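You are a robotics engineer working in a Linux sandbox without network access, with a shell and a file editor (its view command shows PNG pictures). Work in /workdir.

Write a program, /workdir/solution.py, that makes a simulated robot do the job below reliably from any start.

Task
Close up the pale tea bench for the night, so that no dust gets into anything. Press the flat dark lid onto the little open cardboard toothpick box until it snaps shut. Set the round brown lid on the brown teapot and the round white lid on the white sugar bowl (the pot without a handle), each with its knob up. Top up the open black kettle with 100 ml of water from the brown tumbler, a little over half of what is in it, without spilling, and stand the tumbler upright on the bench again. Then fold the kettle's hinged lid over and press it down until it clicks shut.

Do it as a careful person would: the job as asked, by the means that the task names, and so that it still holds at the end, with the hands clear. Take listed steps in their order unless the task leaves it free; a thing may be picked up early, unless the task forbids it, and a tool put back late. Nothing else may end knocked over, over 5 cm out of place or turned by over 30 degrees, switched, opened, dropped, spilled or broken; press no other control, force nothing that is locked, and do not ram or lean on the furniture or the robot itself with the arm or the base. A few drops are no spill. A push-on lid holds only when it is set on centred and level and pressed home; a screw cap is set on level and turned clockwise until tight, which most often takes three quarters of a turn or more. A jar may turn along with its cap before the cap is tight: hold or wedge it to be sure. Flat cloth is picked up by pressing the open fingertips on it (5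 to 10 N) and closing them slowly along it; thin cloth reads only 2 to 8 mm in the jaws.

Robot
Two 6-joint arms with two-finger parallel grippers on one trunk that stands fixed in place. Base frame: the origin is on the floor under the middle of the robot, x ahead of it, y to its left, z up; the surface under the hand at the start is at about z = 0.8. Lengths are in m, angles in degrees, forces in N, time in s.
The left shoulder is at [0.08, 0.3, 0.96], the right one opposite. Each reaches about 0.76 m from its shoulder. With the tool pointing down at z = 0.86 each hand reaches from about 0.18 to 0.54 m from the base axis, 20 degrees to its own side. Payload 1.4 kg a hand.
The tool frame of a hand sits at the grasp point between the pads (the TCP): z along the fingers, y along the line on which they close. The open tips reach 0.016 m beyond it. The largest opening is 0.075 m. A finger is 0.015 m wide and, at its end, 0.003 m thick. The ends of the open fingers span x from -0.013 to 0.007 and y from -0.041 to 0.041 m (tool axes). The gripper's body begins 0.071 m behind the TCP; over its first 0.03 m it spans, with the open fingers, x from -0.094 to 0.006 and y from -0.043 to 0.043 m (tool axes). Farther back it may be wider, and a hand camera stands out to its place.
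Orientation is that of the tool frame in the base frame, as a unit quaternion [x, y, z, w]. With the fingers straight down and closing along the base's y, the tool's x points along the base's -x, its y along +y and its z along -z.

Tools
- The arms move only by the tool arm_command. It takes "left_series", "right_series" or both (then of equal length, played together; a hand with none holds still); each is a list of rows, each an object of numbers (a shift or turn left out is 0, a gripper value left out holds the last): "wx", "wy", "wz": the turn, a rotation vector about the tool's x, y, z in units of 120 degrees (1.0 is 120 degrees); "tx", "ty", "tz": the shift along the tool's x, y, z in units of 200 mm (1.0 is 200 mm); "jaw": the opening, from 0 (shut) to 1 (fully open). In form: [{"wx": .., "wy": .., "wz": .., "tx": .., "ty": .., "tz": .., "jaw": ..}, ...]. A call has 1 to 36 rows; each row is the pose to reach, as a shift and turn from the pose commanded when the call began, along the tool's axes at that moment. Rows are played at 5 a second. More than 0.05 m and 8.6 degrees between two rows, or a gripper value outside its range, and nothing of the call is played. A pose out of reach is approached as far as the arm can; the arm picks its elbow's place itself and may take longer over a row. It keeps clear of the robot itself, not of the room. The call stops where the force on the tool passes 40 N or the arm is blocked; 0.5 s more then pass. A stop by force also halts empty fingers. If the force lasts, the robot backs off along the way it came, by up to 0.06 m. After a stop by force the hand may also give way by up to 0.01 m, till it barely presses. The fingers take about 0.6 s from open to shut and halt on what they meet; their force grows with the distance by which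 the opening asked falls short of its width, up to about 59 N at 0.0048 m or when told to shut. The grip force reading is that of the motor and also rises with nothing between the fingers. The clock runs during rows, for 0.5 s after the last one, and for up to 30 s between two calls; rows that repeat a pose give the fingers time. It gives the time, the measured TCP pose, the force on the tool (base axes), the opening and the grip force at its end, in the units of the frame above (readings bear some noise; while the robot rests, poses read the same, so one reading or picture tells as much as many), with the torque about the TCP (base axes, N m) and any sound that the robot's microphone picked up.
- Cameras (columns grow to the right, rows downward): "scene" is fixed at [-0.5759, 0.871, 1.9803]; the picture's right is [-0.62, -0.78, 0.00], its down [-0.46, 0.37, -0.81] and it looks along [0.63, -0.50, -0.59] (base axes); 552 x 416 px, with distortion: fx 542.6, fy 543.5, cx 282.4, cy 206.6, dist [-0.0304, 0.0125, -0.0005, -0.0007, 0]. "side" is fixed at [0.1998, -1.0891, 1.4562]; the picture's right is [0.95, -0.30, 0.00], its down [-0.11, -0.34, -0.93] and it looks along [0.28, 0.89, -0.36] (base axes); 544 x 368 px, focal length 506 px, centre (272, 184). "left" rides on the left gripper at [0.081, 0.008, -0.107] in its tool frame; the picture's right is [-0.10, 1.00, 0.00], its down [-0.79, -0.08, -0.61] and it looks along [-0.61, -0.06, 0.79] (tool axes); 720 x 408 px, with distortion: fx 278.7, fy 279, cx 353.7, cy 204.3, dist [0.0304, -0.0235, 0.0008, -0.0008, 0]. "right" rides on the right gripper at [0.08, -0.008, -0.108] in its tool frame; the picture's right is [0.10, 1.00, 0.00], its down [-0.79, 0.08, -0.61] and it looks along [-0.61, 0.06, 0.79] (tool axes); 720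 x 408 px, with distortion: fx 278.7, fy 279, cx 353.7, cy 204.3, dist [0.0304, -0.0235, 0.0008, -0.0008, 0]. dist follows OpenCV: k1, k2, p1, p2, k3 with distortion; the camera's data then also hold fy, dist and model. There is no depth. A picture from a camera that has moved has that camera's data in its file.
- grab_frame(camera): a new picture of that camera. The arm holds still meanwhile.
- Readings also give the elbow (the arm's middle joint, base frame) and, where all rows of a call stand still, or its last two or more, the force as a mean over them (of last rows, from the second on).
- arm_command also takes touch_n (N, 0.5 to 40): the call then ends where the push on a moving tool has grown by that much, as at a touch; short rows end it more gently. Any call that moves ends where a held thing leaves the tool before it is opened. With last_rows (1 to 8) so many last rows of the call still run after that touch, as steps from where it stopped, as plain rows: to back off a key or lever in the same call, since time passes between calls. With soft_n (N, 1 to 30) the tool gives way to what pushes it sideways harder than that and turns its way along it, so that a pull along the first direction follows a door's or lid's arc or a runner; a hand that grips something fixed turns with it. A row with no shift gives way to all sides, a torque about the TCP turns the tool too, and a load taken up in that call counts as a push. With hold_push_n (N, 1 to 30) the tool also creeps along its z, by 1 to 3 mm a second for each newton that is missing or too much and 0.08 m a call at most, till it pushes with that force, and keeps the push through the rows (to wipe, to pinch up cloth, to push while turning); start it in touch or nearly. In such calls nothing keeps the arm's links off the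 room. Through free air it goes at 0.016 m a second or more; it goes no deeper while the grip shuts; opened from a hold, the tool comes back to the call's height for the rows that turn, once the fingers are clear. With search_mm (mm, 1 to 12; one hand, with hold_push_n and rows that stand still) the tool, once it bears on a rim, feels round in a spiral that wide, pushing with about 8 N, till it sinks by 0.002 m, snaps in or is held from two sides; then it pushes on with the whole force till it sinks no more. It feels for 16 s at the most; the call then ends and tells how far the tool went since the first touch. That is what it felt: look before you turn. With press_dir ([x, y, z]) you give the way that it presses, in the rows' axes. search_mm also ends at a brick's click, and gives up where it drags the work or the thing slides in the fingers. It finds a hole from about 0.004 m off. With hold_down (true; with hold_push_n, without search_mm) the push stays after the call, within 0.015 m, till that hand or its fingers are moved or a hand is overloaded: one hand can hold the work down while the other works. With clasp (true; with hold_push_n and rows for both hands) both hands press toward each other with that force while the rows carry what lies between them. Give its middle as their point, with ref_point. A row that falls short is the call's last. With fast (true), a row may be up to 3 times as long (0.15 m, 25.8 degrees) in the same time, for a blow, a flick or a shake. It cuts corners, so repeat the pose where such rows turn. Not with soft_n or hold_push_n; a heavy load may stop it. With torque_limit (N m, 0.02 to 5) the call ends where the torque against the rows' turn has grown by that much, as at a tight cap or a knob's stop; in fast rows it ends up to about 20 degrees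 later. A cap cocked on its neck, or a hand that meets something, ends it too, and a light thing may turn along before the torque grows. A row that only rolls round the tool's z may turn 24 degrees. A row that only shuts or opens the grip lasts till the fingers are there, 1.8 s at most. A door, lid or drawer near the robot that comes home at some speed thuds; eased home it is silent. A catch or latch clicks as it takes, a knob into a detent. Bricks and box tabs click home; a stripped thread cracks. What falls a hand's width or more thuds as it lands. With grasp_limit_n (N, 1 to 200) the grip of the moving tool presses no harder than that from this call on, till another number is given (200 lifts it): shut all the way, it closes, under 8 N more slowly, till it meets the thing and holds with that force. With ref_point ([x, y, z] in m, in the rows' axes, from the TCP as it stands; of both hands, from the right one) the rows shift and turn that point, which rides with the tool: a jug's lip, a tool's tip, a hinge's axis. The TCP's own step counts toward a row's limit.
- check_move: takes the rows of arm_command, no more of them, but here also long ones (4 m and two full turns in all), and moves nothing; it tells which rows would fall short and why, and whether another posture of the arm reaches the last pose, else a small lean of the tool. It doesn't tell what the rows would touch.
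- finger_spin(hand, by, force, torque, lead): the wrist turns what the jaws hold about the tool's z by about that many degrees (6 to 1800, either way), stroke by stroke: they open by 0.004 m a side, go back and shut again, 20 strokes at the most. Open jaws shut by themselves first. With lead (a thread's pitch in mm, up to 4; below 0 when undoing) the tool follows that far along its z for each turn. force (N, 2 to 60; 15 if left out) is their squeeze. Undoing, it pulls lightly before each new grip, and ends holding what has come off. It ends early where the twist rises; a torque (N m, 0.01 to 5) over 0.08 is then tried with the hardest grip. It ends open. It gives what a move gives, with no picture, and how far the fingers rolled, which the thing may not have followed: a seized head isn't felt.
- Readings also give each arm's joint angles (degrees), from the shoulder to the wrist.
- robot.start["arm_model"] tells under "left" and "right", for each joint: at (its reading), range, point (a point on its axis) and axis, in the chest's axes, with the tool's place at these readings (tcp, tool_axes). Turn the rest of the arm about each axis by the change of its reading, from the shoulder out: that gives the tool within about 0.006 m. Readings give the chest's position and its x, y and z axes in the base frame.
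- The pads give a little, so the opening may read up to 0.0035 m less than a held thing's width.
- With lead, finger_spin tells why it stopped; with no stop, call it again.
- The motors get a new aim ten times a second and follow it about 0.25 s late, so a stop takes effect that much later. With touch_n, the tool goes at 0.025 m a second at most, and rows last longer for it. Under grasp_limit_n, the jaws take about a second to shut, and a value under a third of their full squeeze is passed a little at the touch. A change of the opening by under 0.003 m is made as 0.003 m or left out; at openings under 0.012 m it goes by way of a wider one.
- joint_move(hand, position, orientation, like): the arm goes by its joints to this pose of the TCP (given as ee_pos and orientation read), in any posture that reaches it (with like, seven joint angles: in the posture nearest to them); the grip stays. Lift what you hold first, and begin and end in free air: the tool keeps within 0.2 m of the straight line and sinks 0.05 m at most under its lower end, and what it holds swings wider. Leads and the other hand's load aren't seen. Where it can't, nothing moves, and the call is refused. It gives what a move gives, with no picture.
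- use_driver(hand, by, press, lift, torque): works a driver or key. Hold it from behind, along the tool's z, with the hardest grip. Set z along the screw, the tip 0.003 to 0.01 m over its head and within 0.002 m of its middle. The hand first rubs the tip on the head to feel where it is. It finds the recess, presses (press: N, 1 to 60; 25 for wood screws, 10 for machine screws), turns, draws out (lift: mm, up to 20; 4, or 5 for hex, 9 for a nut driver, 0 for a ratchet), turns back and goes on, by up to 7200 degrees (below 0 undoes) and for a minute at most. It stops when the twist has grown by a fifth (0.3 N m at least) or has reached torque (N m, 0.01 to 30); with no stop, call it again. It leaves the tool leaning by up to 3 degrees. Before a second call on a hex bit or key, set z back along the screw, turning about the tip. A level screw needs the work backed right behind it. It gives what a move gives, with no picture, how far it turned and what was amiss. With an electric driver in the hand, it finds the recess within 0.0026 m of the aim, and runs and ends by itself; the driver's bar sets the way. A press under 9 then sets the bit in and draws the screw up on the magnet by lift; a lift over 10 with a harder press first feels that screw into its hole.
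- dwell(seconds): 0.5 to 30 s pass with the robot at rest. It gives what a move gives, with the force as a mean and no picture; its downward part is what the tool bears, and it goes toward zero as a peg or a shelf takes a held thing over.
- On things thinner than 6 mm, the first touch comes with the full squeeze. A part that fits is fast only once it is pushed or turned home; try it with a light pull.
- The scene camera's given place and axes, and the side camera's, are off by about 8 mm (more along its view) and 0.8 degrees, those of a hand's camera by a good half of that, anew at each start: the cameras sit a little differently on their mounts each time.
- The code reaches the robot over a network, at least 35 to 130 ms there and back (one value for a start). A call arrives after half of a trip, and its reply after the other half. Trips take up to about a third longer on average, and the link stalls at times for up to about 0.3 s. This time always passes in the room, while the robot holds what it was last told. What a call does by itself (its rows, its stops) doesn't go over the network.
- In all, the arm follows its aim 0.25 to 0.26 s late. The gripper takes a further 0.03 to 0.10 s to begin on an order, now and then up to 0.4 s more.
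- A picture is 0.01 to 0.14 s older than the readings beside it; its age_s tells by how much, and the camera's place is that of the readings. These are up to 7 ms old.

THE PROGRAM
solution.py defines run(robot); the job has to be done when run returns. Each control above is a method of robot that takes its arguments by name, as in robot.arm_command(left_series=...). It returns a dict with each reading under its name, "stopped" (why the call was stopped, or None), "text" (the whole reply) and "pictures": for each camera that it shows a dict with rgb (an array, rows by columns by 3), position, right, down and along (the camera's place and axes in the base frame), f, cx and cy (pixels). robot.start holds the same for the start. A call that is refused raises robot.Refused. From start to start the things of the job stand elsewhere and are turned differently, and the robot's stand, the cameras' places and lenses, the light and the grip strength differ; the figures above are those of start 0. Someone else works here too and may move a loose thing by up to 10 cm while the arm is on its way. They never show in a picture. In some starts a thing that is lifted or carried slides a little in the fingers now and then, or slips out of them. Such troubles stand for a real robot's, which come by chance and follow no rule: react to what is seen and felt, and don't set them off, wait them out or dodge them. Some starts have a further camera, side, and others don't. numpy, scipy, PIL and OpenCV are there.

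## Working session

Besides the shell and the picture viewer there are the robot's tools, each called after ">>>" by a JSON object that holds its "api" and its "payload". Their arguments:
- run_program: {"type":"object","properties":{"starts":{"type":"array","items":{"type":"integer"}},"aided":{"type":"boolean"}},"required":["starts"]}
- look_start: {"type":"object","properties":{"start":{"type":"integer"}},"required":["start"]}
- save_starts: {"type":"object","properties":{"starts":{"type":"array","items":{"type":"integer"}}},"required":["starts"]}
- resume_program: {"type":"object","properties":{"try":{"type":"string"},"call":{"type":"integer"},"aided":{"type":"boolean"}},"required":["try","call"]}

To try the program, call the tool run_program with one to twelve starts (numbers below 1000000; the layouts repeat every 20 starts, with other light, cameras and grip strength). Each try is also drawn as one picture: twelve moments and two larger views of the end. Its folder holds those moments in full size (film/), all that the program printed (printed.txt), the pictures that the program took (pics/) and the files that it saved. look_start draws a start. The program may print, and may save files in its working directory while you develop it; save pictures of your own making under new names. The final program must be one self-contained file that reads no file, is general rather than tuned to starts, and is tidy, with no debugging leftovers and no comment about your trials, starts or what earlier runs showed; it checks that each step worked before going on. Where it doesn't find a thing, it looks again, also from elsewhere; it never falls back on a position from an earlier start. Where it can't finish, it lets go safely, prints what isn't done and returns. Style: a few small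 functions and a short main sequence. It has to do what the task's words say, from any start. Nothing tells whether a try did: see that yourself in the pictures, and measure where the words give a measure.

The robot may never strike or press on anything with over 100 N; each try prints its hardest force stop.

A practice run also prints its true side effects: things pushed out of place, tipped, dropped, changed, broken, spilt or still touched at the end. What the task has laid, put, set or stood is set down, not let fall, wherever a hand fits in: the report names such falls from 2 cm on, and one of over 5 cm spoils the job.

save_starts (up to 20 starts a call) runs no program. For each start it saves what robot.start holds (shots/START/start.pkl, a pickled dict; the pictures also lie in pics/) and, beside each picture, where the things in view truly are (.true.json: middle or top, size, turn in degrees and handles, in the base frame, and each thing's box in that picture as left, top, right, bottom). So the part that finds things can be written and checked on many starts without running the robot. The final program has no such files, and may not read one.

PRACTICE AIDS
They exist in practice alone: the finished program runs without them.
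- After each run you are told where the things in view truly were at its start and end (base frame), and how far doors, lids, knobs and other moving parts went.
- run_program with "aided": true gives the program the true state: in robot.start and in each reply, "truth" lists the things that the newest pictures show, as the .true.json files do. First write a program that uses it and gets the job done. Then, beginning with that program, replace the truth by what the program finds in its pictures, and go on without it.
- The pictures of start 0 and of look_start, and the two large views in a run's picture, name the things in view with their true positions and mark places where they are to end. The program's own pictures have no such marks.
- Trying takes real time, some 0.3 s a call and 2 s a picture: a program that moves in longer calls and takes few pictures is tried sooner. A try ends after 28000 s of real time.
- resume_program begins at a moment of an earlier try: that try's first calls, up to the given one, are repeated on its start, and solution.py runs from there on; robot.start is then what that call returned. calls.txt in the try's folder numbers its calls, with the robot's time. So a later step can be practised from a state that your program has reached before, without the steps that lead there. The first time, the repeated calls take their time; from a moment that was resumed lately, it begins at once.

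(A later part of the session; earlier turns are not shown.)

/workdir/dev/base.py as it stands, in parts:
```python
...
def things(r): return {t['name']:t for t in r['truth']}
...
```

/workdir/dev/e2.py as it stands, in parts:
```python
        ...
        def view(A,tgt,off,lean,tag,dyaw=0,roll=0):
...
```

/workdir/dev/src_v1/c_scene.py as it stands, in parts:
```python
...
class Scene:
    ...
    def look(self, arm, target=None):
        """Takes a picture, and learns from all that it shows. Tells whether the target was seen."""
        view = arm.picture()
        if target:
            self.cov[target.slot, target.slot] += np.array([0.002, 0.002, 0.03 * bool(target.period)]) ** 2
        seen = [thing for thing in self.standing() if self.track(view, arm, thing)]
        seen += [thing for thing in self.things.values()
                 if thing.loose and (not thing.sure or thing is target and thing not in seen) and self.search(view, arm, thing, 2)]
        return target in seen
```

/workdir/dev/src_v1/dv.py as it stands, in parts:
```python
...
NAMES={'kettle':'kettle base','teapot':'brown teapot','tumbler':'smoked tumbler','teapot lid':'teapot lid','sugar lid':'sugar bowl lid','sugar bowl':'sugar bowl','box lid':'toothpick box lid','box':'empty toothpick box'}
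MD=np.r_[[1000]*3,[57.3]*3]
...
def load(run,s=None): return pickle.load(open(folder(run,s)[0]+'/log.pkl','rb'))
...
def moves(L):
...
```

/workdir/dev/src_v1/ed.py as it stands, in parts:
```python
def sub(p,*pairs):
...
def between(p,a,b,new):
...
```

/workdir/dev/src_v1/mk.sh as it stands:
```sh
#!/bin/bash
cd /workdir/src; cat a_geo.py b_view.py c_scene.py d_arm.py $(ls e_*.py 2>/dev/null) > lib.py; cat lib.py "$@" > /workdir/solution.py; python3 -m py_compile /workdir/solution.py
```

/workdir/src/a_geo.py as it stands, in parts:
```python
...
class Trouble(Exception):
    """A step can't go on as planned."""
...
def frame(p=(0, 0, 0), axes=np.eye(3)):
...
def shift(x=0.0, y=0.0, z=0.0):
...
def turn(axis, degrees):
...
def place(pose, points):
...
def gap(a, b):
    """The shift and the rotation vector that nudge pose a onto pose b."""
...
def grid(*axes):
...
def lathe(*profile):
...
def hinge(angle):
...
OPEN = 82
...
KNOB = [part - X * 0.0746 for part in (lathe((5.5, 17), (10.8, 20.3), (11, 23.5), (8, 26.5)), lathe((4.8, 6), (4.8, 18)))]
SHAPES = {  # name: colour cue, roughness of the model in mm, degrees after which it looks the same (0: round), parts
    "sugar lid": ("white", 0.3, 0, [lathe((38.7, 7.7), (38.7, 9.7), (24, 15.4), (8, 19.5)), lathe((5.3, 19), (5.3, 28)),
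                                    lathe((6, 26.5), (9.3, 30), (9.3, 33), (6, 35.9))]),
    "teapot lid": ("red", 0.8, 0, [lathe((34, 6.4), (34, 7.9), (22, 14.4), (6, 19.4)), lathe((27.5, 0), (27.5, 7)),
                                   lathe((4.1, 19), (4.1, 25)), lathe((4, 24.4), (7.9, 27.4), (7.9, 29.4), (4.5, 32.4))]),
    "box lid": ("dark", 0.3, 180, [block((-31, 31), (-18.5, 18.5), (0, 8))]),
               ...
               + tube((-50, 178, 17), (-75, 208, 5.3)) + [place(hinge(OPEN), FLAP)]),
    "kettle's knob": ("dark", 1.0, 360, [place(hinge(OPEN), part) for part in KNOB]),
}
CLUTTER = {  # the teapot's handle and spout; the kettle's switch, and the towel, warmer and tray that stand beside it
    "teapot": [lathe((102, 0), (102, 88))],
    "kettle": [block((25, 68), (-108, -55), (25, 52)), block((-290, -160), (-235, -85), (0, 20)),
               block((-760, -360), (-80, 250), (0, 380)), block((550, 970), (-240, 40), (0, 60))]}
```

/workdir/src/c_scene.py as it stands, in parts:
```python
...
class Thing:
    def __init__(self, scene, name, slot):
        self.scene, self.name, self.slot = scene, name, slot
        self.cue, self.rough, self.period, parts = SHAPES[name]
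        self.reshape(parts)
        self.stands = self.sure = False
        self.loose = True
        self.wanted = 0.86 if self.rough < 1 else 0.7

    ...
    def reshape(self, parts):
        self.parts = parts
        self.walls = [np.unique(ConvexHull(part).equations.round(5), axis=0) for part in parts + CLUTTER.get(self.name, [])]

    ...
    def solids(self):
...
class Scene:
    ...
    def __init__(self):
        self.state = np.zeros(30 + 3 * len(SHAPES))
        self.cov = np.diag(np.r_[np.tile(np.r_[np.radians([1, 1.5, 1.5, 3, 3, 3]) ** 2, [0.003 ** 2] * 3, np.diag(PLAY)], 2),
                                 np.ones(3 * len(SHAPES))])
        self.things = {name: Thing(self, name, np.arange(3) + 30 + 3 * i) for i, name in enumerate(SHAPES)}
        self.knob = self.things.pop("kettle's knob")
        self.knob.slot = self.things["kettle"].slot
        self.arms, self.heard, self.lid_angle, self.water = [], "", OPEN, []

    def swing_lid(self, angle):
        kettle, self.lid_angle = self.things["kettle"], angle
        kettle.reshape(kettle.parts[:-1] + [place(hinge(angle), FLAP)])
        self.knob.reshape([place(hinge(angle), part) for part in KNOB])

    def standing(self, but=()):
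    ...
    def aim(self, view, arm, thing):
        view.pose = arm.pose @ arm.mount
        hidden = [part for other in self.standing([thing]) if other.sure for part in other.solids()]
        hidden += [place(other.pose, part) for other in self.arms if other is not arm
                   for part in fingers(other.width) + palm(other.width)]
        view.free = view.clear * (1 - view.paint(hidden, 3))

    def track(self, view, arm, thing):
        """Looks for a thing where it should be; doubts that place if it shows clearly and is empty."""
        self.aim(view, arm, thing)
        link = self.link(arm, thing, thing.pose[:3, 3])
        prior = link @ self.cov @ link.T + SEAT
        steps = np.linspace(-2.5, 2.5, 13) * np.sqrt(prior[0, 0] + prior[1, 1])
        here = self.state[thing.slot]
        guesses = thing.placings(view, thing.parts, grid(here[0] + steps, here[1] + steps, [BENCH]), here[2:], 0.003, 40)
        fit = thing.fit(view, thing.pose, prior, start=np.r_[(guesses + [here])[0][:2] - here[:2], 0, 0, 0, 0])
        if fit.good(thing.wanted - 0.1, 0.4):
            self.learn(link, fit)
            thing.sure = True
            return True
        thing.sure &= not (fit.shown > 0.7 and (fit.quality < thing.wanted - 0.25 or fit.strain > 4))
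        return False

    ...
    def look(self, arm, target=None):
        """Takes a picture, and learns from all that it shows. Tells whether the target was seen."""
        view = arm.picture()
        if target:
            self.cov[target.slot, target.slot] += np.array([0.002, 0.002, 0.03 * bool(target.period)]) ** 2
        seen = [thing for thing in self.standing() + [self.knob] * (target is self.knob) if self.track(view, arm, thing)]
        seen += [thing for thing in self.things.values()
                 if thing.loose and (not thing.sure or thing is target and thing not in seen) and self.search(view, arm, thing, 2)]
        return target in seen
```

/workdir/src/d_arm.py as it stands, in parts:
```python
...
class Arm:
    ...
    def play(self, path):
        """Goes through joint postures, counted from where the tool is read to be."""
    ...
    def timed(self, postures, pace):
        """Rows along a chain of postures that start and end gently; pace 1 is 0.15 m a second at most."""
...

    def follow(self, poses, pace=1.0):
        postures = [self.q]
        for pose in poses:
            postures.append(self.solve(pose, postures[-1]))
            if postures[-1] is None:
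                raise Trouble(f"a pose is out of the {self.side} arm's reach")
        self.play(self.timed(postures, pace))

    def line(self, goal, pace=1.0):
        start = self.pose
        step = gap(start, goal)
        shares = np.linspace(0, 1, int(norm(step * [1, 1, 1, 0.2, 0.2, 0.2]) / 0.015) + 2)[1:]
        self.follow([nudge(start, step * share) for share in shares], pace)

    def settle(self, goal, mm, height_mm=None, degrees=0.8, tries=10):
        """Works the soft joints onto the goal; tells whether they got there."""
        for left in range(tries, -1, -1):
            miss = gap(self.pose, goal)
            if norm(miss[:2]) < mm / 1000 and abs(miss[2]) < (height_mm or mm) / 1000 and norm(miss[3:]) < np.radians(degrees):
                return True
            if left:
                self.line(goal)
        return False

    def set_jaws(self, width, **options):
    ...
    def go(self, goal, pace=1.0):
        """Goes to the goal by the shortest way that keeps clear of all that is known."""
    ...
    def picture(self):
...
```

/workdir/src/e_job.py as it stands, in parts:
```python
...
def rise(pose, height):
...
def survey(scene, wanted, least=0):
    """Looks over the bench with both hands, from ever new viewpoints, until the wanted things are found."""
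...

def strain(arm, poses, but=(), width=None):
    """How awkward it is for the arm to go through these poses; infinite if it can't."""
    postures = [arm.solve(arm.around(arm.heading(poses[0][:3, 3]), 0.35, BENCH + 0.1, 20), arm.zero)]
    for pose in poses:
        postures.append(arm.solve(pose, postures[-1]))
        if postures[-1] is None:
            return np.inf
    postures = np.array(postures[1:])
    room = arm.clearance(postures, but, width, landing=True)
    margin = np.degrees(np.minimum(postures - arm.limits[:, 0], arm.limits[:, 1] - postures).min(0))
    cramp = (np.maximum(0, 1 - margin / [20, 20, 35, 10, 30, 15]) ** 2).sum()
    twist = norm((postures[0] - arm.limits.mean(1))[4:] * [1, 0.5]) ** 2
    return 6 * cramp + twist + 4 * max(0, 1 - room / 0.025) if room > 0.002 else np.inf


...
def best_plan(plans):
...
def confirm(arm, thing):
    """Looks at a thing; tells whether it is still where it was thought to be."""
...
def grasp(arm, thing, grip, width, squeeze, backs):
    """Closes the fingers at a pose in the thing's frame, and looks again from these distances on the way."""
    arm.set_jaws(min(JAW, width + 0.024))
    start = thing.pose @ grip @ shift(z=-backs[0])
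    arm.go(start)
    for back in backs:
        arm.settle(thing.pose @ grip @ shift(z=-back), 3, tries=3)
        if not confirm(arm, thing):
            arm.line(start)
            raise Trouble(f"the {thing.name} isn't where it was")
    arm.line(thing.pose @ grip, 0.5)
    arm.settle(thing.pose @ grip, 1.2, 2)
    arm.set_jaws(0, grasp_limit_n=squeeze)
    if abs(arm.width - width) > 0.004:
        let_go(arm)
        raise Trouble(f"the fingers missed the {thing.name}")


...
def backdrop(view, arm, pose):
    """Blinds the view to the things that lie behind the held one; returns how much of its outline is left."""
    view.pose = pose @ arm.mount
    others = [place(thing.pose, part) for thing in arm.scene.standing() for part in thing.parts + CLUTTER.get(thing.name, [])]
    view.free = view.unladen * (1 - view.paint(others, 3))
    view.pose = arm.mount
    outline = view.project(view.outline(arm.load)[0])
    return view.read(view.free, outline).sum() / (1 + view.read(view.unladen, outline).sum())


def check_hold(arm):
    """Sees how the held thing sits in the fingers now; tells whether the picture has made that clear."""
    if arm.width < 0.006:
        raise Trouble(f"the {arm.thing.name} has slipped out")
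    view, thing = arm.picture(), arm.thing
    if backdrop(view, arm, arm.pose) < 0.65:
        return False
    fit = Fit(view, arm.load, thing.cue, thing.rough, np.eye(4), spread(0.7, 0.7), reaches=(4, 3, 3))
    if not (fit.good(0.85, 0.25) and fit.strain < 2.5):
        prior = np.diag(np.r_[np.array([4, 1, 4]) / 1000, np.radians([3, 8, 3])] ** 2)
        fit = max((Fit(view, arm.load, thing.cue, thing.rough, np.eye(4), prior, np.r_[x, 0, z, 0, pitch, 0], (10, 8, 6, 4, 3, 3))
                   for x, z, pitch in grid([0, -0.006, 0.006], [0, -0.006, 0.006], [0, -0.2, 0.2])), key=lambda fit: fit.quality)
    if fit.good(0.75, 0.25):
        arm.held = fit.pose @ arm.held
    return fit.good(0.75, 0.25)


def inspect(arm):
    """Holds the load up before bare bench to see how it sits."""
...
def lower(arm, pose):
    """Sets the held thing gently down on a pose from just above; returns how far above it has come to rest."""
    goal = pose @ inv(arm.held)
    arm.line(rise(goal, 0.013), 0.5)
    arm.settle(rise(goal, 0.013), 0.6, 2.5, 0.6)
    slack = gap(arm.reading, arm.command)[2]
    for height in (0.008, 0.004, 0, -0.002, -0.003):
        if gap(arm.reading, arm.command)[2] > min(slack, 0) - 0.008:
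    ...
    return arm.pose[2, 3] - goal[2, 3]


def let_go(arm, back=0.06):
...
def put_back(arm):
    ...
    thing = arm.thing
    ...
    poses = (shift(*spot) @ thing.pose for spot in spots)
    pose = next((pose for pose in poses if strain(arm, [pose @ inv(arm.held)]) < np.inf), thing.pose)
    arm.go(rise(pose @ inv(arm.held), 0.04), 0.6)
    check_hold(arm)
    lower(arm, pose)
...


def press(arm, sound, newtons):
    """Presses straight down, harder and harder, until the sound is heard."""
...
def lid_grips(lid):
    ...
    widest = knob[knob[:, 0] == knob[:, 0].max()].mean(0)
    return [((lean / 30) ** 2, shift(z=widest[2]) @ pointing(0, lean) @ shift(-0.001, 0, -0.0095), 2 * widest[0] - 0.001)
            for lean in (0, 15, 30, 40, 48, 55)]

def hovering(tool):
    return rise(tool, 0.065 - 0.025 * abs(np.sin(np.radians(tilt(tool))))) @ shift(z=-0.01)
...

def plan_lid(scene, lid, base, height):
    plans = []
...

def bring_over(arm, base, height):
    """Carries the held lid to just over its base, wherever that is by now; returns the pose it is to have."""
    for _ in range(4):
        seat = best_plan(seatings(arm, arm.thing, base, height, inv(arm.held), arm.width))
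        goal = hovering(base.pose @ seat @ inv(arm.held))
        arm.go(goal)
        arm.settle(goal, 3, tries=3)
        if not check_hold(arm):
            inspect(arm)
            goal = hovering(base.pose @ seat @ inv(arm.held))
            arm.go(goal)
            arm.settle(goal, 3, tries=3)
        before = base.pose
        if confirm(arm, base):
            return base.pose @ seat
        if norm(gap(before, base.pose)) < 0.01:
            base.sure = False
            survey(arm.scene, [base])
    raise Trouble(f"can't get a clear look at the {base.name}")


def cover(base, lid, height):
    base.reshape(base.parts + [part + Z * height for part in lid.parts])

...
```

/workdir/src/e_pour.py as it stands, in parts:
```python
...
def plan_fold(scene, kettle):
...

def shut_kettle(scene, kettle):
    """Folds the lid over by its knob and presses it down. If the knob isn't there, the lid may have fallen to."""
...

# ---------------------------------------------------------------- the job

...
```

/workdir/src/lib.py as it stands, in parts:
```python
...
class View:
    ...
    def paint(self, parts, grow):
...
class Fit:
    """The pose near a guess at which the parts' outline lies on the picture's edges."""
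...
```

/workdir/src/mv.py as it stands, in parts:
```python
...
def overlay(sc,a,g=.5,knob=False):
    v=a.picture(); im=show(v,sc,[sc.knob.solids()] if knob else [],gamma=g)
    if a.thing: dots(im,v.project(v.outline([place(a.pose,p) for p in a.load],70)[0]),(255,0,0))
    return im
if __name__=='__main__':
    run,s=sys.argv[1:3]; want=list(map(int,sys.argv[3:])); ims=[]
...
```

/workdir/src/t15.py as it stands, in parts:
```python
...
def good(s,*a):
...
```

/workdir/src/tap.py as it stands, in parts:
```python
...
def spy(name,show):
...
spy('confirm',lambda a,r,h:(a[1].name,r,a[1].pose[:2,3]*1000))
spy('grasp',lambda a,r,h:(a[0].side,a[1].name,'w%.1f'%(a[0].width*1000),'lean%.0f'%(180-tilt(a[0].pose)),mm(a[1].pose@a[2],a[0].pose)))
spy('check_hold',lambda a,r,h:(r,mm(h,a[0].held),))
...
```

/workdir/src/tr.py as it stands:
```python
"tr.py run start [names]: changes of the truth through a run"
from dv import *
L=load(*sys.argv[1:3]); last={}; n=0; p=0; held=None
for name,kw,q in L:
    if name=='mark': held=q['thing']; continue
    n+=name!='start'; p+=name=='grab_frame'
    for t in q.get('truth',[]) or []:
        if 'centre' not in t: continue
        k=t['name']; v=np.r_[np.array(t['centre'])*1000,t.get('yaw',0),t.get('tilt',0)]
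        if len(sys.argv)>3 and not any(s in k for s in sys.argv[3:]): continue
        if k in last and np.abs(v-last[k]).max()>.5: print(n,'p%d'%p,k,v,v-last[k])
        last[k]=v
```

```bash
cd /workdir/src; python3 - <<'E'
from ed import *
sub('a_geo.py','''lathe((5.3, 19), (5.3, 28)),
                                    lathe((6, 26.5), (9.3, 30), (9.3, 33), (6, 35.9))]),''','''lathe((32.3, 0), (32.3, 7.7)),
                                    lathe((5.3, 19), (5.3, 28)), lathe((6, 26.5), (9.3, 30), (9.3, 33), (6, 35.9))]),''',
'''    "kettle's knob": ("dark", 1.0, 360, [place(hinge(OPEN), part) for part in KNOB]),
}
''','''}
DETAILS = {  # what is still seen of a thing from close by
    "sugar bowl": ("dark", 0.3, 0, [lathe((35, 65.5))]),
    "teapot": ("dark", 0.3, 0, [lathe((31, 93.5))]),
    "kettle": ("dark", 1.0, 360, [place(hinge(OPEN), part) for part in KNOB]),
}
''')
sub('c_scene.py','''    def __init__(self, scene, name, slot):
        self.scene, self.name, self.slot = scene, name, slot
        self.cue, self.rough, self.period, parts = SHAPES[name]
''','''    def __init__(self, scene, name, slot, shapes=SHAPES):
        self.scene, self.name, self.slot = scene, name, slot
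        self.cue, self.rough, self.period, parts = shapes[name]
        self.detail = Thing(scene, name, slot, DETAILS) if shapes is SHAPES and name in DETAILS else None
''',
'''np.unique(ConvexHull(part).equations.round(5), axis=0)''','''np.unique(ConvexHull(part, qhull_options="QJ").equations.round(5), axis=0)''',
'''        self.knob = self.things.pop("kettle's knob")
        self.knob.slot = self.things["kettle"].slot
''','',
'self.knob.reshape(','kettle.detail.reshape(',
'''for other in self.standing([thing]) if other.sure for part''','''for other in self.standing() if other.sure and other.name != thing.name for part''',
'''        if fit.good(thing.wanted - 0.1, 0.4):''','''        if fit.good(0.62, 0.4):''',
'''(fit.quality < thing.wanted - 0.25 or fit.strain > 4))''','''(fit.quality < 0.48 or fit.strain > 4))''',
'''        seen = [thing for thing in self.standing() + [self.knob] * (target is self.knob) if self.track(view, arm, thing)]
''','''        seen = [thing for thing in self.standing() if self.track(view, arm, thing)]
        if target and target.detail and self.track(view, arm, target.detail):
            seen.append(target)
            target.sure = True
''')
sub('d_arm.py','''    def follow(self, poses, pace=1.0):''','''    def follow(self, poses, pace=1.0, rest=0):''',
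'''        self.play(self.timed(postures, pace))

    def line(self, goal, pace=1.0):''','''        self.play([*self.timed(postures, pace), *postures[-1:] * rest])

    def line(self, goal, pace=1.0, rest=0):''',
'''for share in shares], pace)''','''for share in shares], pace, rest)''',
'''                self.line(goal)
''','''                self.line(goal, rest=2)
''')
sub('e_job.py','''def strain(arm, poses, but=(), width=None):''','''def strain(arm, poses, but=(), width=None, least=0.002):''',
'''4 * max(0, 1 - room / 0.025) if room > 0.002 else''','''8 * max(0, 1 - room / 0.025) ** 2 if room > least else''',
'''    arm.line(thing.pose @ grip, 0.5)
''','''    close_on(arm, thing, grip, width, squeeze)


def close_on(arm, thing, grip, width, squeeze):
    arm.line(thing.pose @ grip, 0.5, rest=1)
''',
'''    others = [place(thing.pose, part) for thing in arm.scene.standing() for part in thing.parts + CLUTTER.get(thing.name, [])]
    view.free = view.unladen * (1 - view.paint(others, 3))
''','''    view.free = view.unladen * (1 - view.paint([part for thing in arm.scene.standing() for part in thing.solids()], 3))
''',
'''    if not (fit.good(0.85, 0.25) and fit.strain < 2.5):
        prior = np.diag(np.r_[np.array([4, 1, 4]) / 1000, np.radians([3, 8, 3])] ** 2)
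        fit = max((Fit(view, arm.load, thing.cue, thing.rough, np.eye(4), prior, np.r_[x, 0, z, 0, pitch, 0], (10, 8, 6, 4, 3, 3))
                   for x, z, pitch in grid([0, -0.006, 0.006], [0, -0.006, 0.006], [0, -0.2, 0.2])), key=lambda fit: fit.quality)
    if fit.good(0.75, 0.25):
        arm.held = fit.pose @ arm.held
    return fit.good(0.75, 0.25)
''','''    if fit.quality < 0.9 or fit.strain > 2.5:
        prior = np.diag(np.r_[np.array([4, 1, 4]) / 1000, np.radians([3, 8, 3])] ** 2)
        slid = max((Fit(view, arm.load, thing.cue, thing.rough, np.eye(4), prior, np.r_[x, 0, z, 0, pitch, 0], (10, 8, 6, 4, 3, 3))
                    for x, z, pitch in grid([0, -0.006, 0.006], [0, -0.006, 0.006], [0, -0.2, 0.2])), key=lambda fit: fit.quality)
        fit = slid if slid.quality > fit.quality + 0.1 or fit.strain > 2.5 else fit
    clear = fit.good(0.6, 0.25)
    if clear:
        arm.held = fit.pose @ arm.held
    return clear
''',
'''    arm.line(rise(goal, 0.013), 0.5)
''','''    arm.line(rise(goal, 0.025), 0.6)
    arm.line(rise(goal, 0.013), 0.5, rest=1)
''',
'''    pose = next((pose for pose in poses if strain(arm, [pose @ inv(arm.held)]) < np.inf), thing.pose)
''','''    fixed = [arm.scene.things["kettle"]]
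    pose = next((pose for k, pose in enumerate(poses) if strain(arm, [pose @ inv(arm.held)], [] if k else fixed) < np.inf), thing.pose)
''',
'''shift(-0.001, 0, -0.0095)''','''shift(z=-0.008)''')
between('e_job.py','def hovering(','def plan_lid(','''def hovering(tool, base):
    """The pose over the seating one from which the camera sees the base's mouth past the lid."""
    mouth = place(inv(tool) @ base.pose, Z * base.parts[-1][:, 2].max())
    return tool @ frame(mouth - ([0.05, 0, 0.1] if base.detail else [0.025, 0, 0.09]))


def seatings(arm, lid, base, height, grip, width, least=0.002):
    """The turns in which a lid so held can go on its base, as (cost, its pose in the base's frame)."""
    seats = [shift(z=height) @ turn(Z, angle) for angle in range(0, 360, lid.period or 15)]
    tools = [base.pose @ seat @ grip for seat in seats]
    return [(strain(arm, [tool, hovering(tool, base)], [lid, base], width + 0.015, least), seat) for tool, seat in zip(tools, seats)]


''')
between('e_job.py','def bring_over(','def cover(','''def bring_over(arm, base, height):
    """Carries the held lid to just over its base, wherever that is by now; returns the pose it is to have."""
    planned, checked = base.pose, False
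    for _ in range(6):
        least = 0.002 if norm(gap(planned, base.pose)[:3]) < 0.015 else 0.012
        seat = best_plan(seatings(arm, arm.thing, base, height, inv(arm.held), arm.width, least))
        goal, before = hovering(base.pose @ seat @ inv(arm.held), base), base.pose
        arm.go(goal)
        arm.settle(goal, 3, tries=3)
        if not confirm(arm, base):
            if norm(gap(before, base.pose)) < 0.01:
                base.sure = False
                survey(arm.scene, [base])
            checked = False
        elif check_hold(arm) or checked:
            return base.pose @ seat
        else:
            inspect(arm)
            checked = True
    raise Trouble(f"can't get a clear look at the {base.name}")


''')
between('e_pour.py','def shut_kettle(','# ---------------------------------------------------------------- the job','''def lid_seen(arm, kettle):
    return arm.scene.track(arm.picture(), arm, kettle.detail)


def shut_kettle(scene, kettle):
    """Folds the lid over by its knob and presses it down. If the knob isn't there, the lid may have fallen to."""
    arm, grip = plan_fold(scene, kettle)
    start = kettle.pose @ hinge(scene.lid_angle) @ grip @ shift(z=-0.07)
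    arm.set_jaws(0.048)
    arm.go(start)
    arm.settle(start, 3, tries=3)
    lid_seen(arm, kettle)
    try:
        close_on(arm, kettle, hinge(scene.lid_angle) @ grip, 0.021, 20)
    except Trouble:
        scene.swing_lid(OPEN - scene.lid_angle)
        raise
    arm.follow([kettle.pose @ hinge(angle) @ grip for angle in np.linspace(scene.lid_angle, 0, 12)], 0.35)
    scene.swing_lid(0)
    clicked = press(arm, "click", 24)
    let_go(arm, 0.07)
    if not (clicked and lid_seen(arm, kettle)):
        raise Trouble("the kettle's lid isn't shut")


''')
sub('tap.py',"spy('grasp',","spy('lid_seen',lambda a,r,h:(r,))\nspy('close_on',")
sub('dv.py',"    return im\ndef terr","    return im\ndef terr")
sub('mv.py',"[sc.knob.solids()] if knob else []","[t.detail.solids() for t in sc.standing() if t.detail]")
E
./mk.sh tap.py; timeout 500 python3 t6.py
```

```text
0 ('l', 30, 62) ('r', 30, 15) ('r', 40, 18) ('l', 50, 9) ('l', 80, 90) 14
2 ('l', 0, 37) ('r', 30, 15) ('r', 48, 18) ('l', 50, 9) ('r', 80, 105) 14
3 ('l', 30, 62) ('r', 48, 15) ('r', 48, 18) ('l', 60, 9) ('l', 88, 90) 14
4 ('l', 30, 62) ('r', 30, 15) ('l', 30, 18) ('l', 50, 9) ('l', 70, 90) 13
5 ('l', 15, 37) ('r', 30, 15) ('r', 40, 18) ('l', 50, 9) ('r', 80, 105) 13
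6 ('l', 15, 37) ('r', 40, 15) ('r', 55, 18) ('l', 55, 9) ('l', 70, 90) 14
7 ('l', 0, 37) ('r', 30, 15) ('r', 30, 18) ('l', 50, 9) ('r', 70, 105) 14
8 ('l', 0, 37) ('r', 0, 15) ('r', 40, 18) ('l', 50, 9) ('r', 80, 105) 13
9 ('l', 15, 62) ('r', 40, 15) ('r', 30, 18) ('l', 50, 9) ('r', 80, 90) 12
10 ('l', 30, 37) ('r', 40, 15) ('r', 40, 18) ('l', 60, 9) ('l', 88, 90) 13
11 ('r', 15, 37) ('r', 40, 15) ('r', 30, 18) ('l', 50, 9) ('r', 70, 90) 12
12 ('l', 0, 37) ('r', 15, 15) ('r', 30, 18) ('l', 50, 9) ('l', 80, 90) 12
13 ('l', 0, 37) ('r', 48, 15) ('r', 40, 18) ('l', 50, 9) ('l', 70, 90) 13
14 ('l', 30, 62) ('r', 30, 15) ('l', 30, 18) ('l', 50, 9) ('r', 70, 90) 13
15 ('l', 0, 37) ('r', 40, 15) ('r', 40, 18) ('l', 50, 9) ('r', 80, 105) 13
16 ('l', 30, 62) ('r', 30, 15) ('r', 30, 18) ('l', 50, 9) ('l', 80, 90) 13
17 ('l', 0, 37) ('r', 40, 15) ('l', 48, 18) ('l', 55, 9) ('l', 70, 90) 15
18 ('l', 30, 62) ('r', 40, 15) ('l', 40, 18) ('l', 50, 9) ('l', 70, 90) 13
19 ('l', 15, 62) ('r', 30, 15) ('l', 40, 18) ('l', 50, 9) ('l', 70, 90) 14
```

>>> {"api": "run_program", "payload": {"starts": [2], "aided": true}}

```text
start 2: the program ran to its end; ended at 908 s after 507 calls; force stops 0; side effects: pick box on the floor; sugar bowl lid broken; pick box was pushed out of place; sugar bowl lid was dropped, not set down; picture: runs/018_start2/film.png
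truly, at the start (base frame, m): empty toothpick box middle [0.408, 0.073, 0.81], turned 57.0 degrees; teapot lid middle [0.414, -0.223, 0.816], turned -40.0 degrees; brown teapot middle [0.562, -0.295, 0.847], turned 108.0 degrees; sugar bowl lid middle [0.408, -0.049, 0.818], turned 41.0 degrees; sugar bowl middle [0.702, -0.103, 0.832], turned 149.0 degrees; smoked tumbler middle [0.58, 0.28, 0.865], turned 90.0 degrees; kettle middle [0.64, 0.087, 0.914], turned -90.0 degrees; tea bench top [0.58, -0.15, 0.8], turned 90.0 degrees; kettle lid middle [0.641, 0.065, 1.072], turned to 82.0 degrees (shut 0.0, open 82.0); white guest towel middle [0.474, 0.34, 0.812], its own corners [[0.528, 0.278, 0.803], [0.531, 0.283, 0.809], [0.553, 0.297, 0.807], [0.529, 0.276, 0.819]], 29% lying open; toothpick box lid middle [0.43, 0.18, 0.804], turned 90.0 degrees; blue teacup middle [0.5, -0.55, 0.836], turned -140.0 degrees; kettle switch middle [0.543, 0.063, 0.838], turned to 0.0 degrees (shut 0.0, open 14.0); towel warmer switch middle [0.588, 0.54, 0.834], turned to -7.0 degrees (shut -7.0, open 7.0); kettle base middle [0.64, 0.118, 0.811], turned -90.0 degrees; tea tray middle [0.54, -0.64, 0.825], turned 90.0 degrees
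truly, at the end (base frame, m): empty toothpick box middle [0.14, 0.275, 0.01], turned -95.0 degrees; teapot lid middle [0.562, -0.294, 0.903], turned -41.0 degrees; brown teapot middle [0.562, -0.295, 0.847], turned 108.0 degrees; sugar bowl lid middle [-8.295, 12.2, -59.99], turned -5.0 degrees; sugar bowl middle [0.702, -0.103, 0.832], turned 149.0 degrees; smoked tumbler middle [0.582, 0.28, 0.865], turned 90.0 degrees; kettle middle [0.64, 0.087, 0.914], turned -90.0 degrees; tea bench top [0.58, -0.15, 0.8], turned 90.0 degrees; kettle lid middle [0.641, 0.115, 1.015], turned to -0.0 degrees (shut 0.0, open 82.0); toothpick box lid middle [0.43, 0.181, 0.804], turned 91.0 degrees; white guest towel middle [0.474, 0.34, 0.812], its own corners [[0.528, 0.278, 0.803], [0.531, 0.283, 0.809], [0.553, 0.297, 0.807], [0.529, 0.276, 0.819]], 29% lying open; blue teacup middle [0.5, -0.55, 0.836], turned -140.0 degrees; kettle switch middle [0.544, 0.063, 0.838], turned to 0.0 degrees (shut 0.0, open 14.0)
truly, parts that move: kettle lid turns from 0 (shut) to 82 (open) degrees: 82 at the start, -0 to 82 on the way, -0 at the end; kettle switch turns from 0 (shut) to 14 (open) degrees: 0 at the start, 0 to 0 on the way, 0 at the end; towel warmer switch turns from -7 (shut) to 7 (open) degrees: -7 at the start, -7 to -7 on the way, -7 at the end; teapot cupboard left door turns from 0 (shut) to 95 (open) degrees: 0 at the start, 0 to 0 on the way, 0 at the end; dial turns from 0 (shut) to 355 (open) degrees: 0 at the start, 0 to 0 on the way, 0 at the end
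Trouble: can't find the box
Trouble: can't find the box
Trouble: can't find the box
Trouble: can't find the box
Trouble: no way is within reach and clear of the other things
Trouble: a pose is out of the right arm's reach
Trouble: the sugar lid isn't where it was
Trouble: can't find the sugar lid
Poured 107 ml into the kettle.
Trouble: the kettle's lid isn't shut
Trouble: the kettle's lid isn't shut
Trouble: the kettle's lid isn't shut
Trouble: the kettle's lid isn't shut
Not done: shut the toothpick box; set the lid on the sugar bowl; shut the kettle
```

```bash
cd /workdir/runs/018_start2; grep -v "survey$" notes.txt | cut -c1-130; cd /workdir/src; python3 tr.py 18 2 empty "sugar bowl lid" "kettle lid" | cut -c1-120
```

```text
24 t45 p7 confirm box lid True [431.2 177.6]
27 t48 p8 confirm box lid True [431.1 178.4]
32 t56 p8 close_on left box lid w36.9 lean0 [-0.3  1.2 -1.   0.  -0.   0. ]
38 t69 p9 confirm box True [407.5  70.2]
39 t69 p10 check_hold True [ 0.6 -0.4 -0.5  0.2 -0.1 -0.1]
50 t81 p10 lower 6.7 [ 0.6 -0.5  6.7 -0.1 -0.3  0.1] [-2.9  1.2  3.7]
54 t85 p11 confirm box False [407.5  70.2]
98 t168 p29 survey TROUBLE can't find the box
103 t180 p30 check_hold True [-1.9 -0.1 -0.1  1.4  4.4  0.8]
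116 t193 p30 lower 1.9 [ 0.4 -0.5  1.9 -0.1 -0.3  0.1] [-0.4 -0.6  6.1]
119 t198 p30 let_go
165 t283 p49 survey TROUBLE can't find the box
209 t363 p67 survey TROUBLE can't find the box
253 t443 p85 survey TROUBLE can't find the box
256 t452 p86 confirm teapot lid True [ 409.8 -223.9]
259 t456 p87 confirm teapot lid True [ 409.5 -224.6]
261 t460 p87 close_on right teapot lid w14.8 lean30 [ 1.8 -0.3  0.4 -0.2 -0.3 -0.1]
266 t468 p88 confirm teapot True [ 556.5 -293.9]
267 t468 p89 check_hold True [-0.1 -0.4  0.1  0.1 -0.3 -0.1]
278 t480 p89 lower -0.1 [ 1.1 -0.1 -0.1  0.1 -0.6  0. ] [0.8 0.3 3.1]
281 t485 p89 let_go
286 t501 p90 confirm sugar lid True [406.3 -48.9]
289 t504 p91 confirm sugar lid True [406.4 -48.3]
292 t510 p91 close_on right sugar lid w18.9 lean48 [ 2.   1.7  1.4  0.2 -0.1 -0.3]
298 t515 p92 check_hold False [0. 0. 0. 0. 0. 0.]
309 t527 p92 lower 0.1 [ 1.7  0.6  0.1  0.2 -0.3 -0.1] [-1.9 -1.5  2.2]
312 t532 p92 let_go
318 t548 p94 confirm sugar lid True [407.3 -47.5]
321 t551 p95 confirm sugar lid True [407.2 -47.4]
323 t556 p95 close_on right sugar lid w18.9 lean48 [ 1.9  1.6  0.2  0.3 -0.3 -0.3]
328 t563 p96 confirm sugar bowl True [ 699.  -105.9]
329 t563 p97 check_hold True [ 0.1  0.3 -0.3  0.   0.4 -0. ]
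329 t563 p97 lower TROUBLE a pose is out of the right arm's reach
335 t583 p98 confirm sugar lid False [407.2 -47.3]
382 t671 p116 survey TROUBLE can't find the sugar lid
385 t680 p117 measure_water 180.0
391 t691 p118 confirm tumbler True [580.6 277.3]
394 t694 p119 confirm tumbler True [580.7 278.5]
397 t699 p119 close_on left tumbler w65.7 lean70 [ 1.1  0.7  0.9  0.2 -0.1 -0.4]
404 t716 p121 check_hold True [-0.   0.3 -0.  -0.   0.   0.1]
408 t722 p122 check_hold True [ 0.   0.2 -0.1 -0.   0.   0. ]
412 t725 p123 check_hold True [ 0.   0.  -0.1 -0.   0.   0. ]
422 t745 p123 pour 50 74.0
424 t749 p124 check_hold True [ 0.1  0.1 -0.1 -0.   0.1  0. ]
431 t755 p124 lower 0.1 [ 2.6 -1.   0.2 -0.2 -0.7  0. ] [1.7 0.2 0.5]
434 t760 p124 let_go
438 t769 p126 measure_water 73.0
443 t787 p127 lid_seen True
446 t794 p127 close_on left kettle w23.1 lean89 [ 1.7 -1.2  0.6  0.2  0.1 -0.3]
449 t808 p127 press True heard: click
452 t812 p127 let_go
453 t812 p128 lid_seen False
458 t825 p129 lid_seen False
462 t832 p129 close_on left kettle w23.0 lean70 [ 0.8  0.3 -1.1  0.1  0.2 -0.2]
464 t835 p129 press True heard: click
467 t839 p129 let_go
468 t839 p130 lid_seen False
474 t853 p131 lid_seen False
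479 t862 p131 close_on left kettle w23.1 lean70 [ 0.6 -1.   0.6  0.3  0.2 -0.4]
481 t864 p131 press True heard: click
484 t869 p131 let_go
485 t869 p132 lid_seen False
490 t881 p133 lid_seen False
500 t896 p133 close_on left kettle w23.1 lean70 [-0.6  0.   0.3 -0.1  0.3  0.2]
502 t898 p133 press True heard: click
505 t903 p133 let_go
506 t903 p134 lid_seen False
49 p10 empty toothpick box [407.  73. 810.  57.   1.] [-1.  0.  0.  0.  1.]
51 p10 empty toothpick box [398.  78. 818.  58.   7.] [-9.  5.  8.  1.  6.]
52 p10 empty toothpick box [421.  90. 876.  60.  16.] [23. 12. 58.  2.  9.]
53 p10 empty toothpick box [416.  89. 873.  60.  24.] [-5. -1. -3.  0.  8.]
54 p11 empty toothpick box [415.  90. 872.  62.  25.] [-1.  1. -1.  2.  1.]
55 p11 empty toothpick box [140. 275.  10. -95.   0.] [-275.  185. -862. -157.  -25.]
292 p91 sugar bowl lid [408. -49. 818.  40.   0.] [ 0.  0.  0. -1.  0.]
294 p91 sugar bowl lid [405. -51. 841.  41.   1.] [-3. -2. 23.  1.  1.]
296 p91 sugar bowl lid [406. -51. 869.  41.   1.] [ 1.  0. 28.  0.  0.]
297 p91 sugar bowl lid [411. -45. 871.  41.   1.] [5. 6. 2. 0. 0.]
299 p92 sugar bowl lid [405. -49. 842.  41.   1.] [ -6.  -4. -29.   0.   0.]
300 p92 sugar bowl lid [408. -48. 830.  41.   0.] [  3.   1. -12.   0.  -1.]
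301 p92 sugar bowl lid [406. -49. 828.  41.   1.] [-2. -1. -2.  0.  1.]
303 p92 sugar bowl lid [407. -49. 828.  41.   0.] [ 1.  0.  0.  0. -1.]
304 p92 sugar bowl lid [407. -49. 829.  41.   0.] [0. 0. 1. 0. 0.]
305 p92 sugar bowl lid [407. -49. 829.  40.   0.] [ 0.  0.  0. -1.  0.]
306 p92 sugar bowl lid [408. -48. 828.  40.   0.] [ 1.  1. -1.  0.  0.]
307 p92 sugar bowl lid [409. -48. 825.  40.   0.] [ 1.  0. -3.  0.  0.]
308 p92 sugar bowl lid [409. -48. 820.  40.   0.] [ 0.  0. -5.  0.  0.]
309 p92 sugar bowl lid [409. -48. 818.  40.   0.] [ 0.  0. -2.  0.  0.]
325 p95 sugar bowl lid [406. -50. 839.  40.   1.] [-3. -2. 21.  0.  1.]
326 p95 sugar bowl lid [ 662. -108.  962.   11.    1.] [256. -58. 123. -29.   0.]
327 p95 sugar bowl lid [ 664. -113.  950.   11.    0.] [  2.  -5. -12.   0.  -1.]
330 p97 sugar bowl lid [ 664. -114.  950.   11.    0.] [ 0. -1.  0.  0.  0.]
331 p97 sugar bowl lid [ 258. -297. 1001.   -5.   32.] [-406. -183.   51.  -16.   32.]
332 p97 sugar bowl lid [ -8295.  12200. -59990.     -5.     28.] [ -8553.  12497. -60991.      0.     -4.]
447 p127 kettle lid [ 641.  109. 1039.    0.    0.] [  0.  44. -33.   0.   0.]
448 p127 kettle lid [ 641.  115. 1015.    0.    0.] [  0.   6. -24.   0.   0.]
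```

```bash
cd /workdir/src; cat > rel.py <<'E'
"rel.py run start from to lidname basename: true relative pose through calls"
from dv import *
run,s,i,j,ln,bn=sys.argv[1:7]; T={}
for n,a,kw,q in moves(load(run,s)):
    for t in q.get('truth',[]) or []: T[t['name']]=t
    if int(i)<=n<=int(j):
        l,b=T[NAMES[ln]],T[NAMES[bn]]
        print(n,a.side[0],(np.array(l['centre'])-b['centre'])*1000,(l['yaw']-b['yaw']+90)%180-90,l['tilt'],b['tilt'],'| read',a.reading[:3,3]*1000,(gap(a.reading,a.command)*MD)[:3],a.force,[l for l in q['text'].splitlines() if l.startswith('heard')])
E
python3 rel.py 18 2 36 51 "box lid" box; echo; python3 rel.py 17 0 48 57 "box lid" box; python3 mv.py 18 2 9 11 96 127 128 129
```

```text
36 l [16. 21. 90.] 0.0 2 0 | read [421.4  92.4 914.2] [-1.3  0.4 -5.4] [0.5 0.  1.8] []
37 l [14. 21. 86.] 0.0 2 0 | read [419.3  93.2 910.4] [-1.6 -0.1 -4.7] [0.7 0.2 0.8] []
40 l [ 2.  4. 33.] 0.0 1 0 | read [406.8  73.9 857.2] [-4.  -2.4 -6.6] [0.9 0.2 1.2] []
41 l [-1. -1. 19.] 0.0 2 0 | read [404.3  69.3 843.2] [-3.3 -0.1 -6.7] [0.5 0.2 1.2] []
42 l [-1. -1. 19.] 0.0 1 0 | read [404.4  69.7 842.7] [-2.5  1.8 -6.3] [-0.8 -0.2  1.6] []
43 l [-1. -1. 19.] 0.0 1 0 | read [405.1  70.9 842.7] [-2.3  2.5 -5.8] [-0.5  0.4  1.7] []
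44 l [-1.  0. 18.] 0.0 2 0 | read [404.2  72.1 842. ] [-1.3  2.  -4.7] [-0.5 -0.6  1. ] []
45 l [-2.  0. 18.] 0.0 1 0 | read [403.9  72.1 842.1] [ 0.1  1.4 -3.7] [0.1 0.4 1.2] []
46 l [-2.  0. 18.] -1.0 1 0 | read [403.4  72.  842.5] [ 1.9  1.  -3. ] [-4.8  1.8 -0.1] []
47 l [-1.  0. 18.] 0.0 1 0 | read [404.7  71.7 842.4] [ 2.5  0.9 -2.3] [-4.5  1.7  0.2] []
48 l [ 4. -3. 18.] 0.0 2 0 | read [409.4  69.4 841.9] [-1.6  3.1 -6. ] [-1.4  0.1  3.6] []
49 l [ 1. -1. 13.] 0.0 2 1 | read [405.8  71.2 837.6] [-2.3  3.5 -6.6] [ 2.4 -1.5  1.3] []
50 l [ 1. -1. 13.] 0.0 2 1 | read [405.8  71.1 836.8] [ -2.9   4.  -10.7] [-2.9  1.2  3.7] []
51 l [ 3. -2. 16.] -1.0 2 7 | read [398.6  74.6 848.9] [5.  0.2 7.1] [-0.4  0.1 -1.9] []

49 l [ 2.  1. 21.] 0.0 1 0 | read [456.7 144.6 853.3] [-2.3 -0.8 -5.9] [0.7 1.4 1.4] []
50 l [ 0.  1. 15.] 0.0 0 0 | read [455.2 144.6 847.4] [-0.8 -0.4 -5. ] [-1.4  1.1  0.9] []
51 l [ 0.  0. 11.] 0.0 1 0 | read [457.8 144.3 843.5] [-2.   0.3 -4.9] [-3.2  1.1  1.7] []
52 l [0. 0. 8.] 0.0 1 0 | read [457.6 144.7 841.2] [-3.   0.6 -6.4] [ 0.9 -1.8  1.9] []
53 l [0. 0. 8.] 0.0 1 0 | read [457.4 144.7 840.2] [-3.8  1.  -8.9] [-2.8  0.8  3. ] []
54 l [1. 0. 7.] 0.0 1 0 | read [457.4 144.4 839.7] [ -4.7   1.6 -11.9] [-0.6 -0.3  6. ] []
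55 l [0. 0. 6.] 0.0 1 0 | read [456.9 144.4 838.1] [-12.5   4.1 -20.6] [-1.7  1.6  7.3] ['heard: snap']
56 l [-1.  0.  7.] 0.0 1 0 | read [457.6 144.1 839.9] [-0.7  0.3 -1.8] [-1.4  0.8 -0.2] []
57 l [0. 0. 7.] 0.0 1 1 | read [457.6 144.  840.1] [ 0.   0.1 -0.2] [0.3 0.1 0.2] []
```

View /workdir/view/a.png

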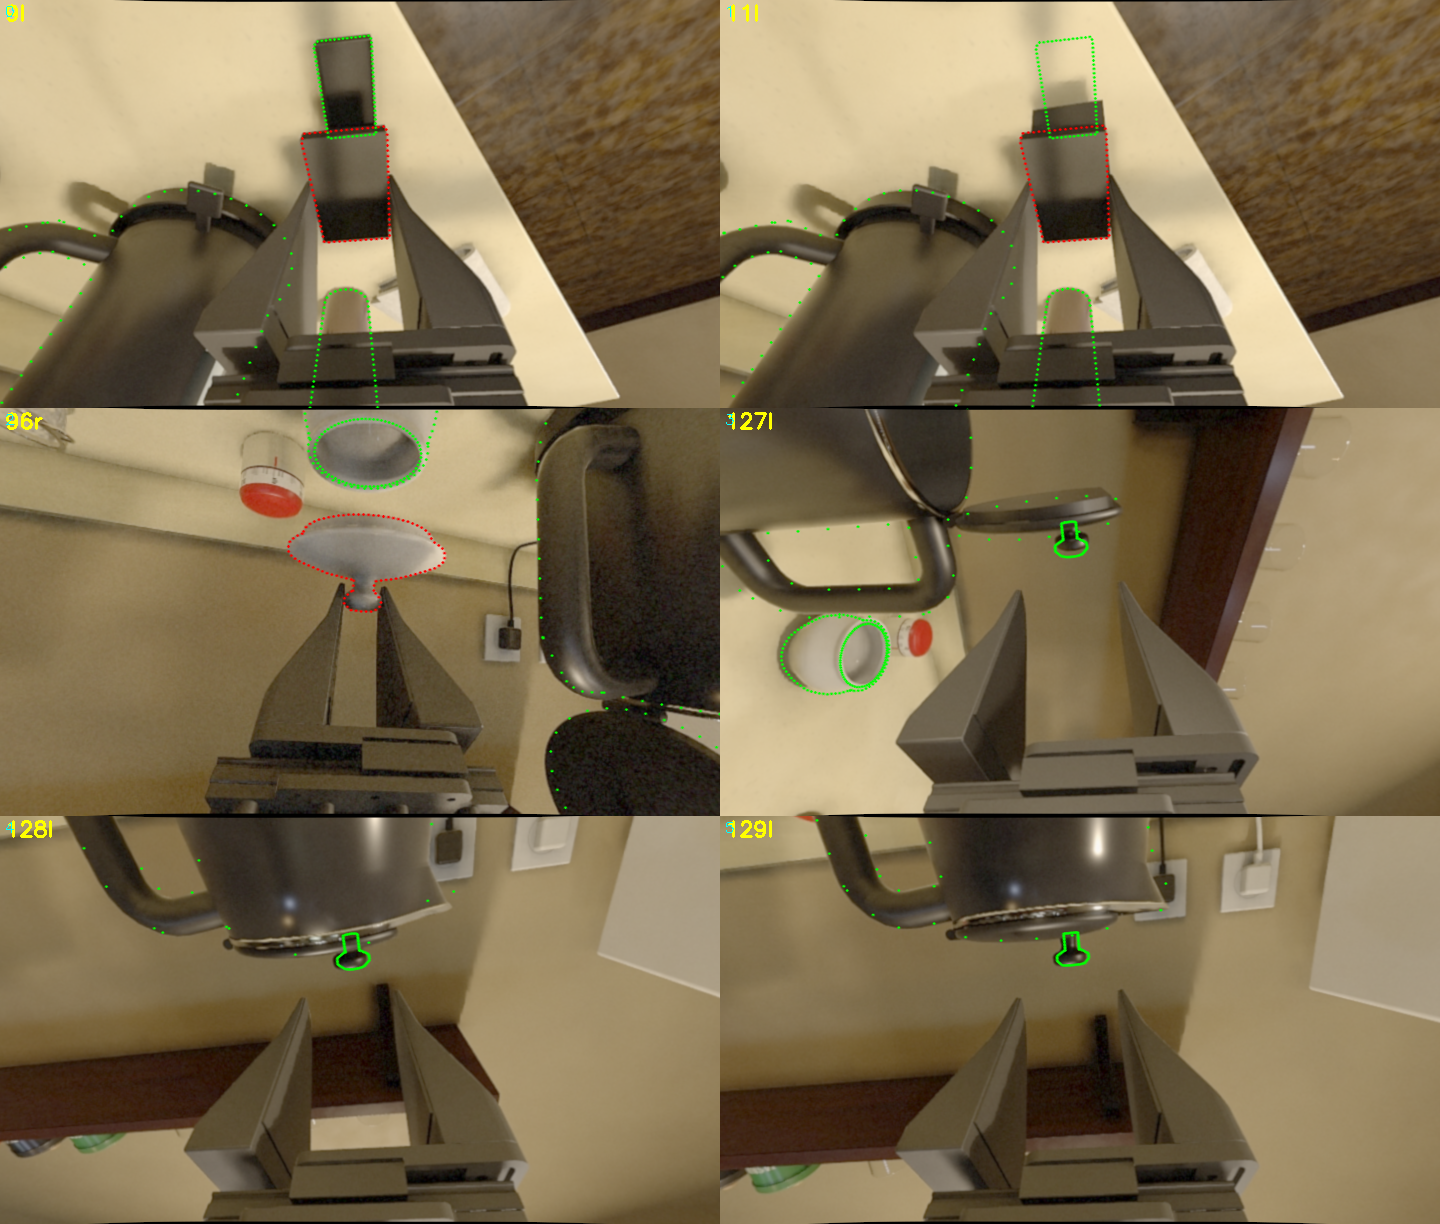

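```bash
cd /workdir; cat > solution.py <<'E'
import numpy as np
np.set_printoptions(precision=1,suppress=True)
def run(robot):
    T={}
    def go(rows,**k):
        r=robot.arm_command(left_series=rows,**k)
        for t in r.get('truth',[]): T[t['name']]=t
        l,b=T['toothpick box lid'],T['empty toothpick box']
        print((np.array(l['centre'])-b['centre'])*1000,l['tilt'],b['tilt'],b['centre'],np.array(r['left_ee_pos'])*1000,r['left_ft_force'],r['stopped'],[x for x in r['text'].splitlines() if x.startswith('heard')])
        return r
    for i in range(6):
        r=go([dict(tz=.008/.2*s) for s in(.5,1,1)])
        if 'snap' in r['text']: break
E
```

```text
(no output)
```

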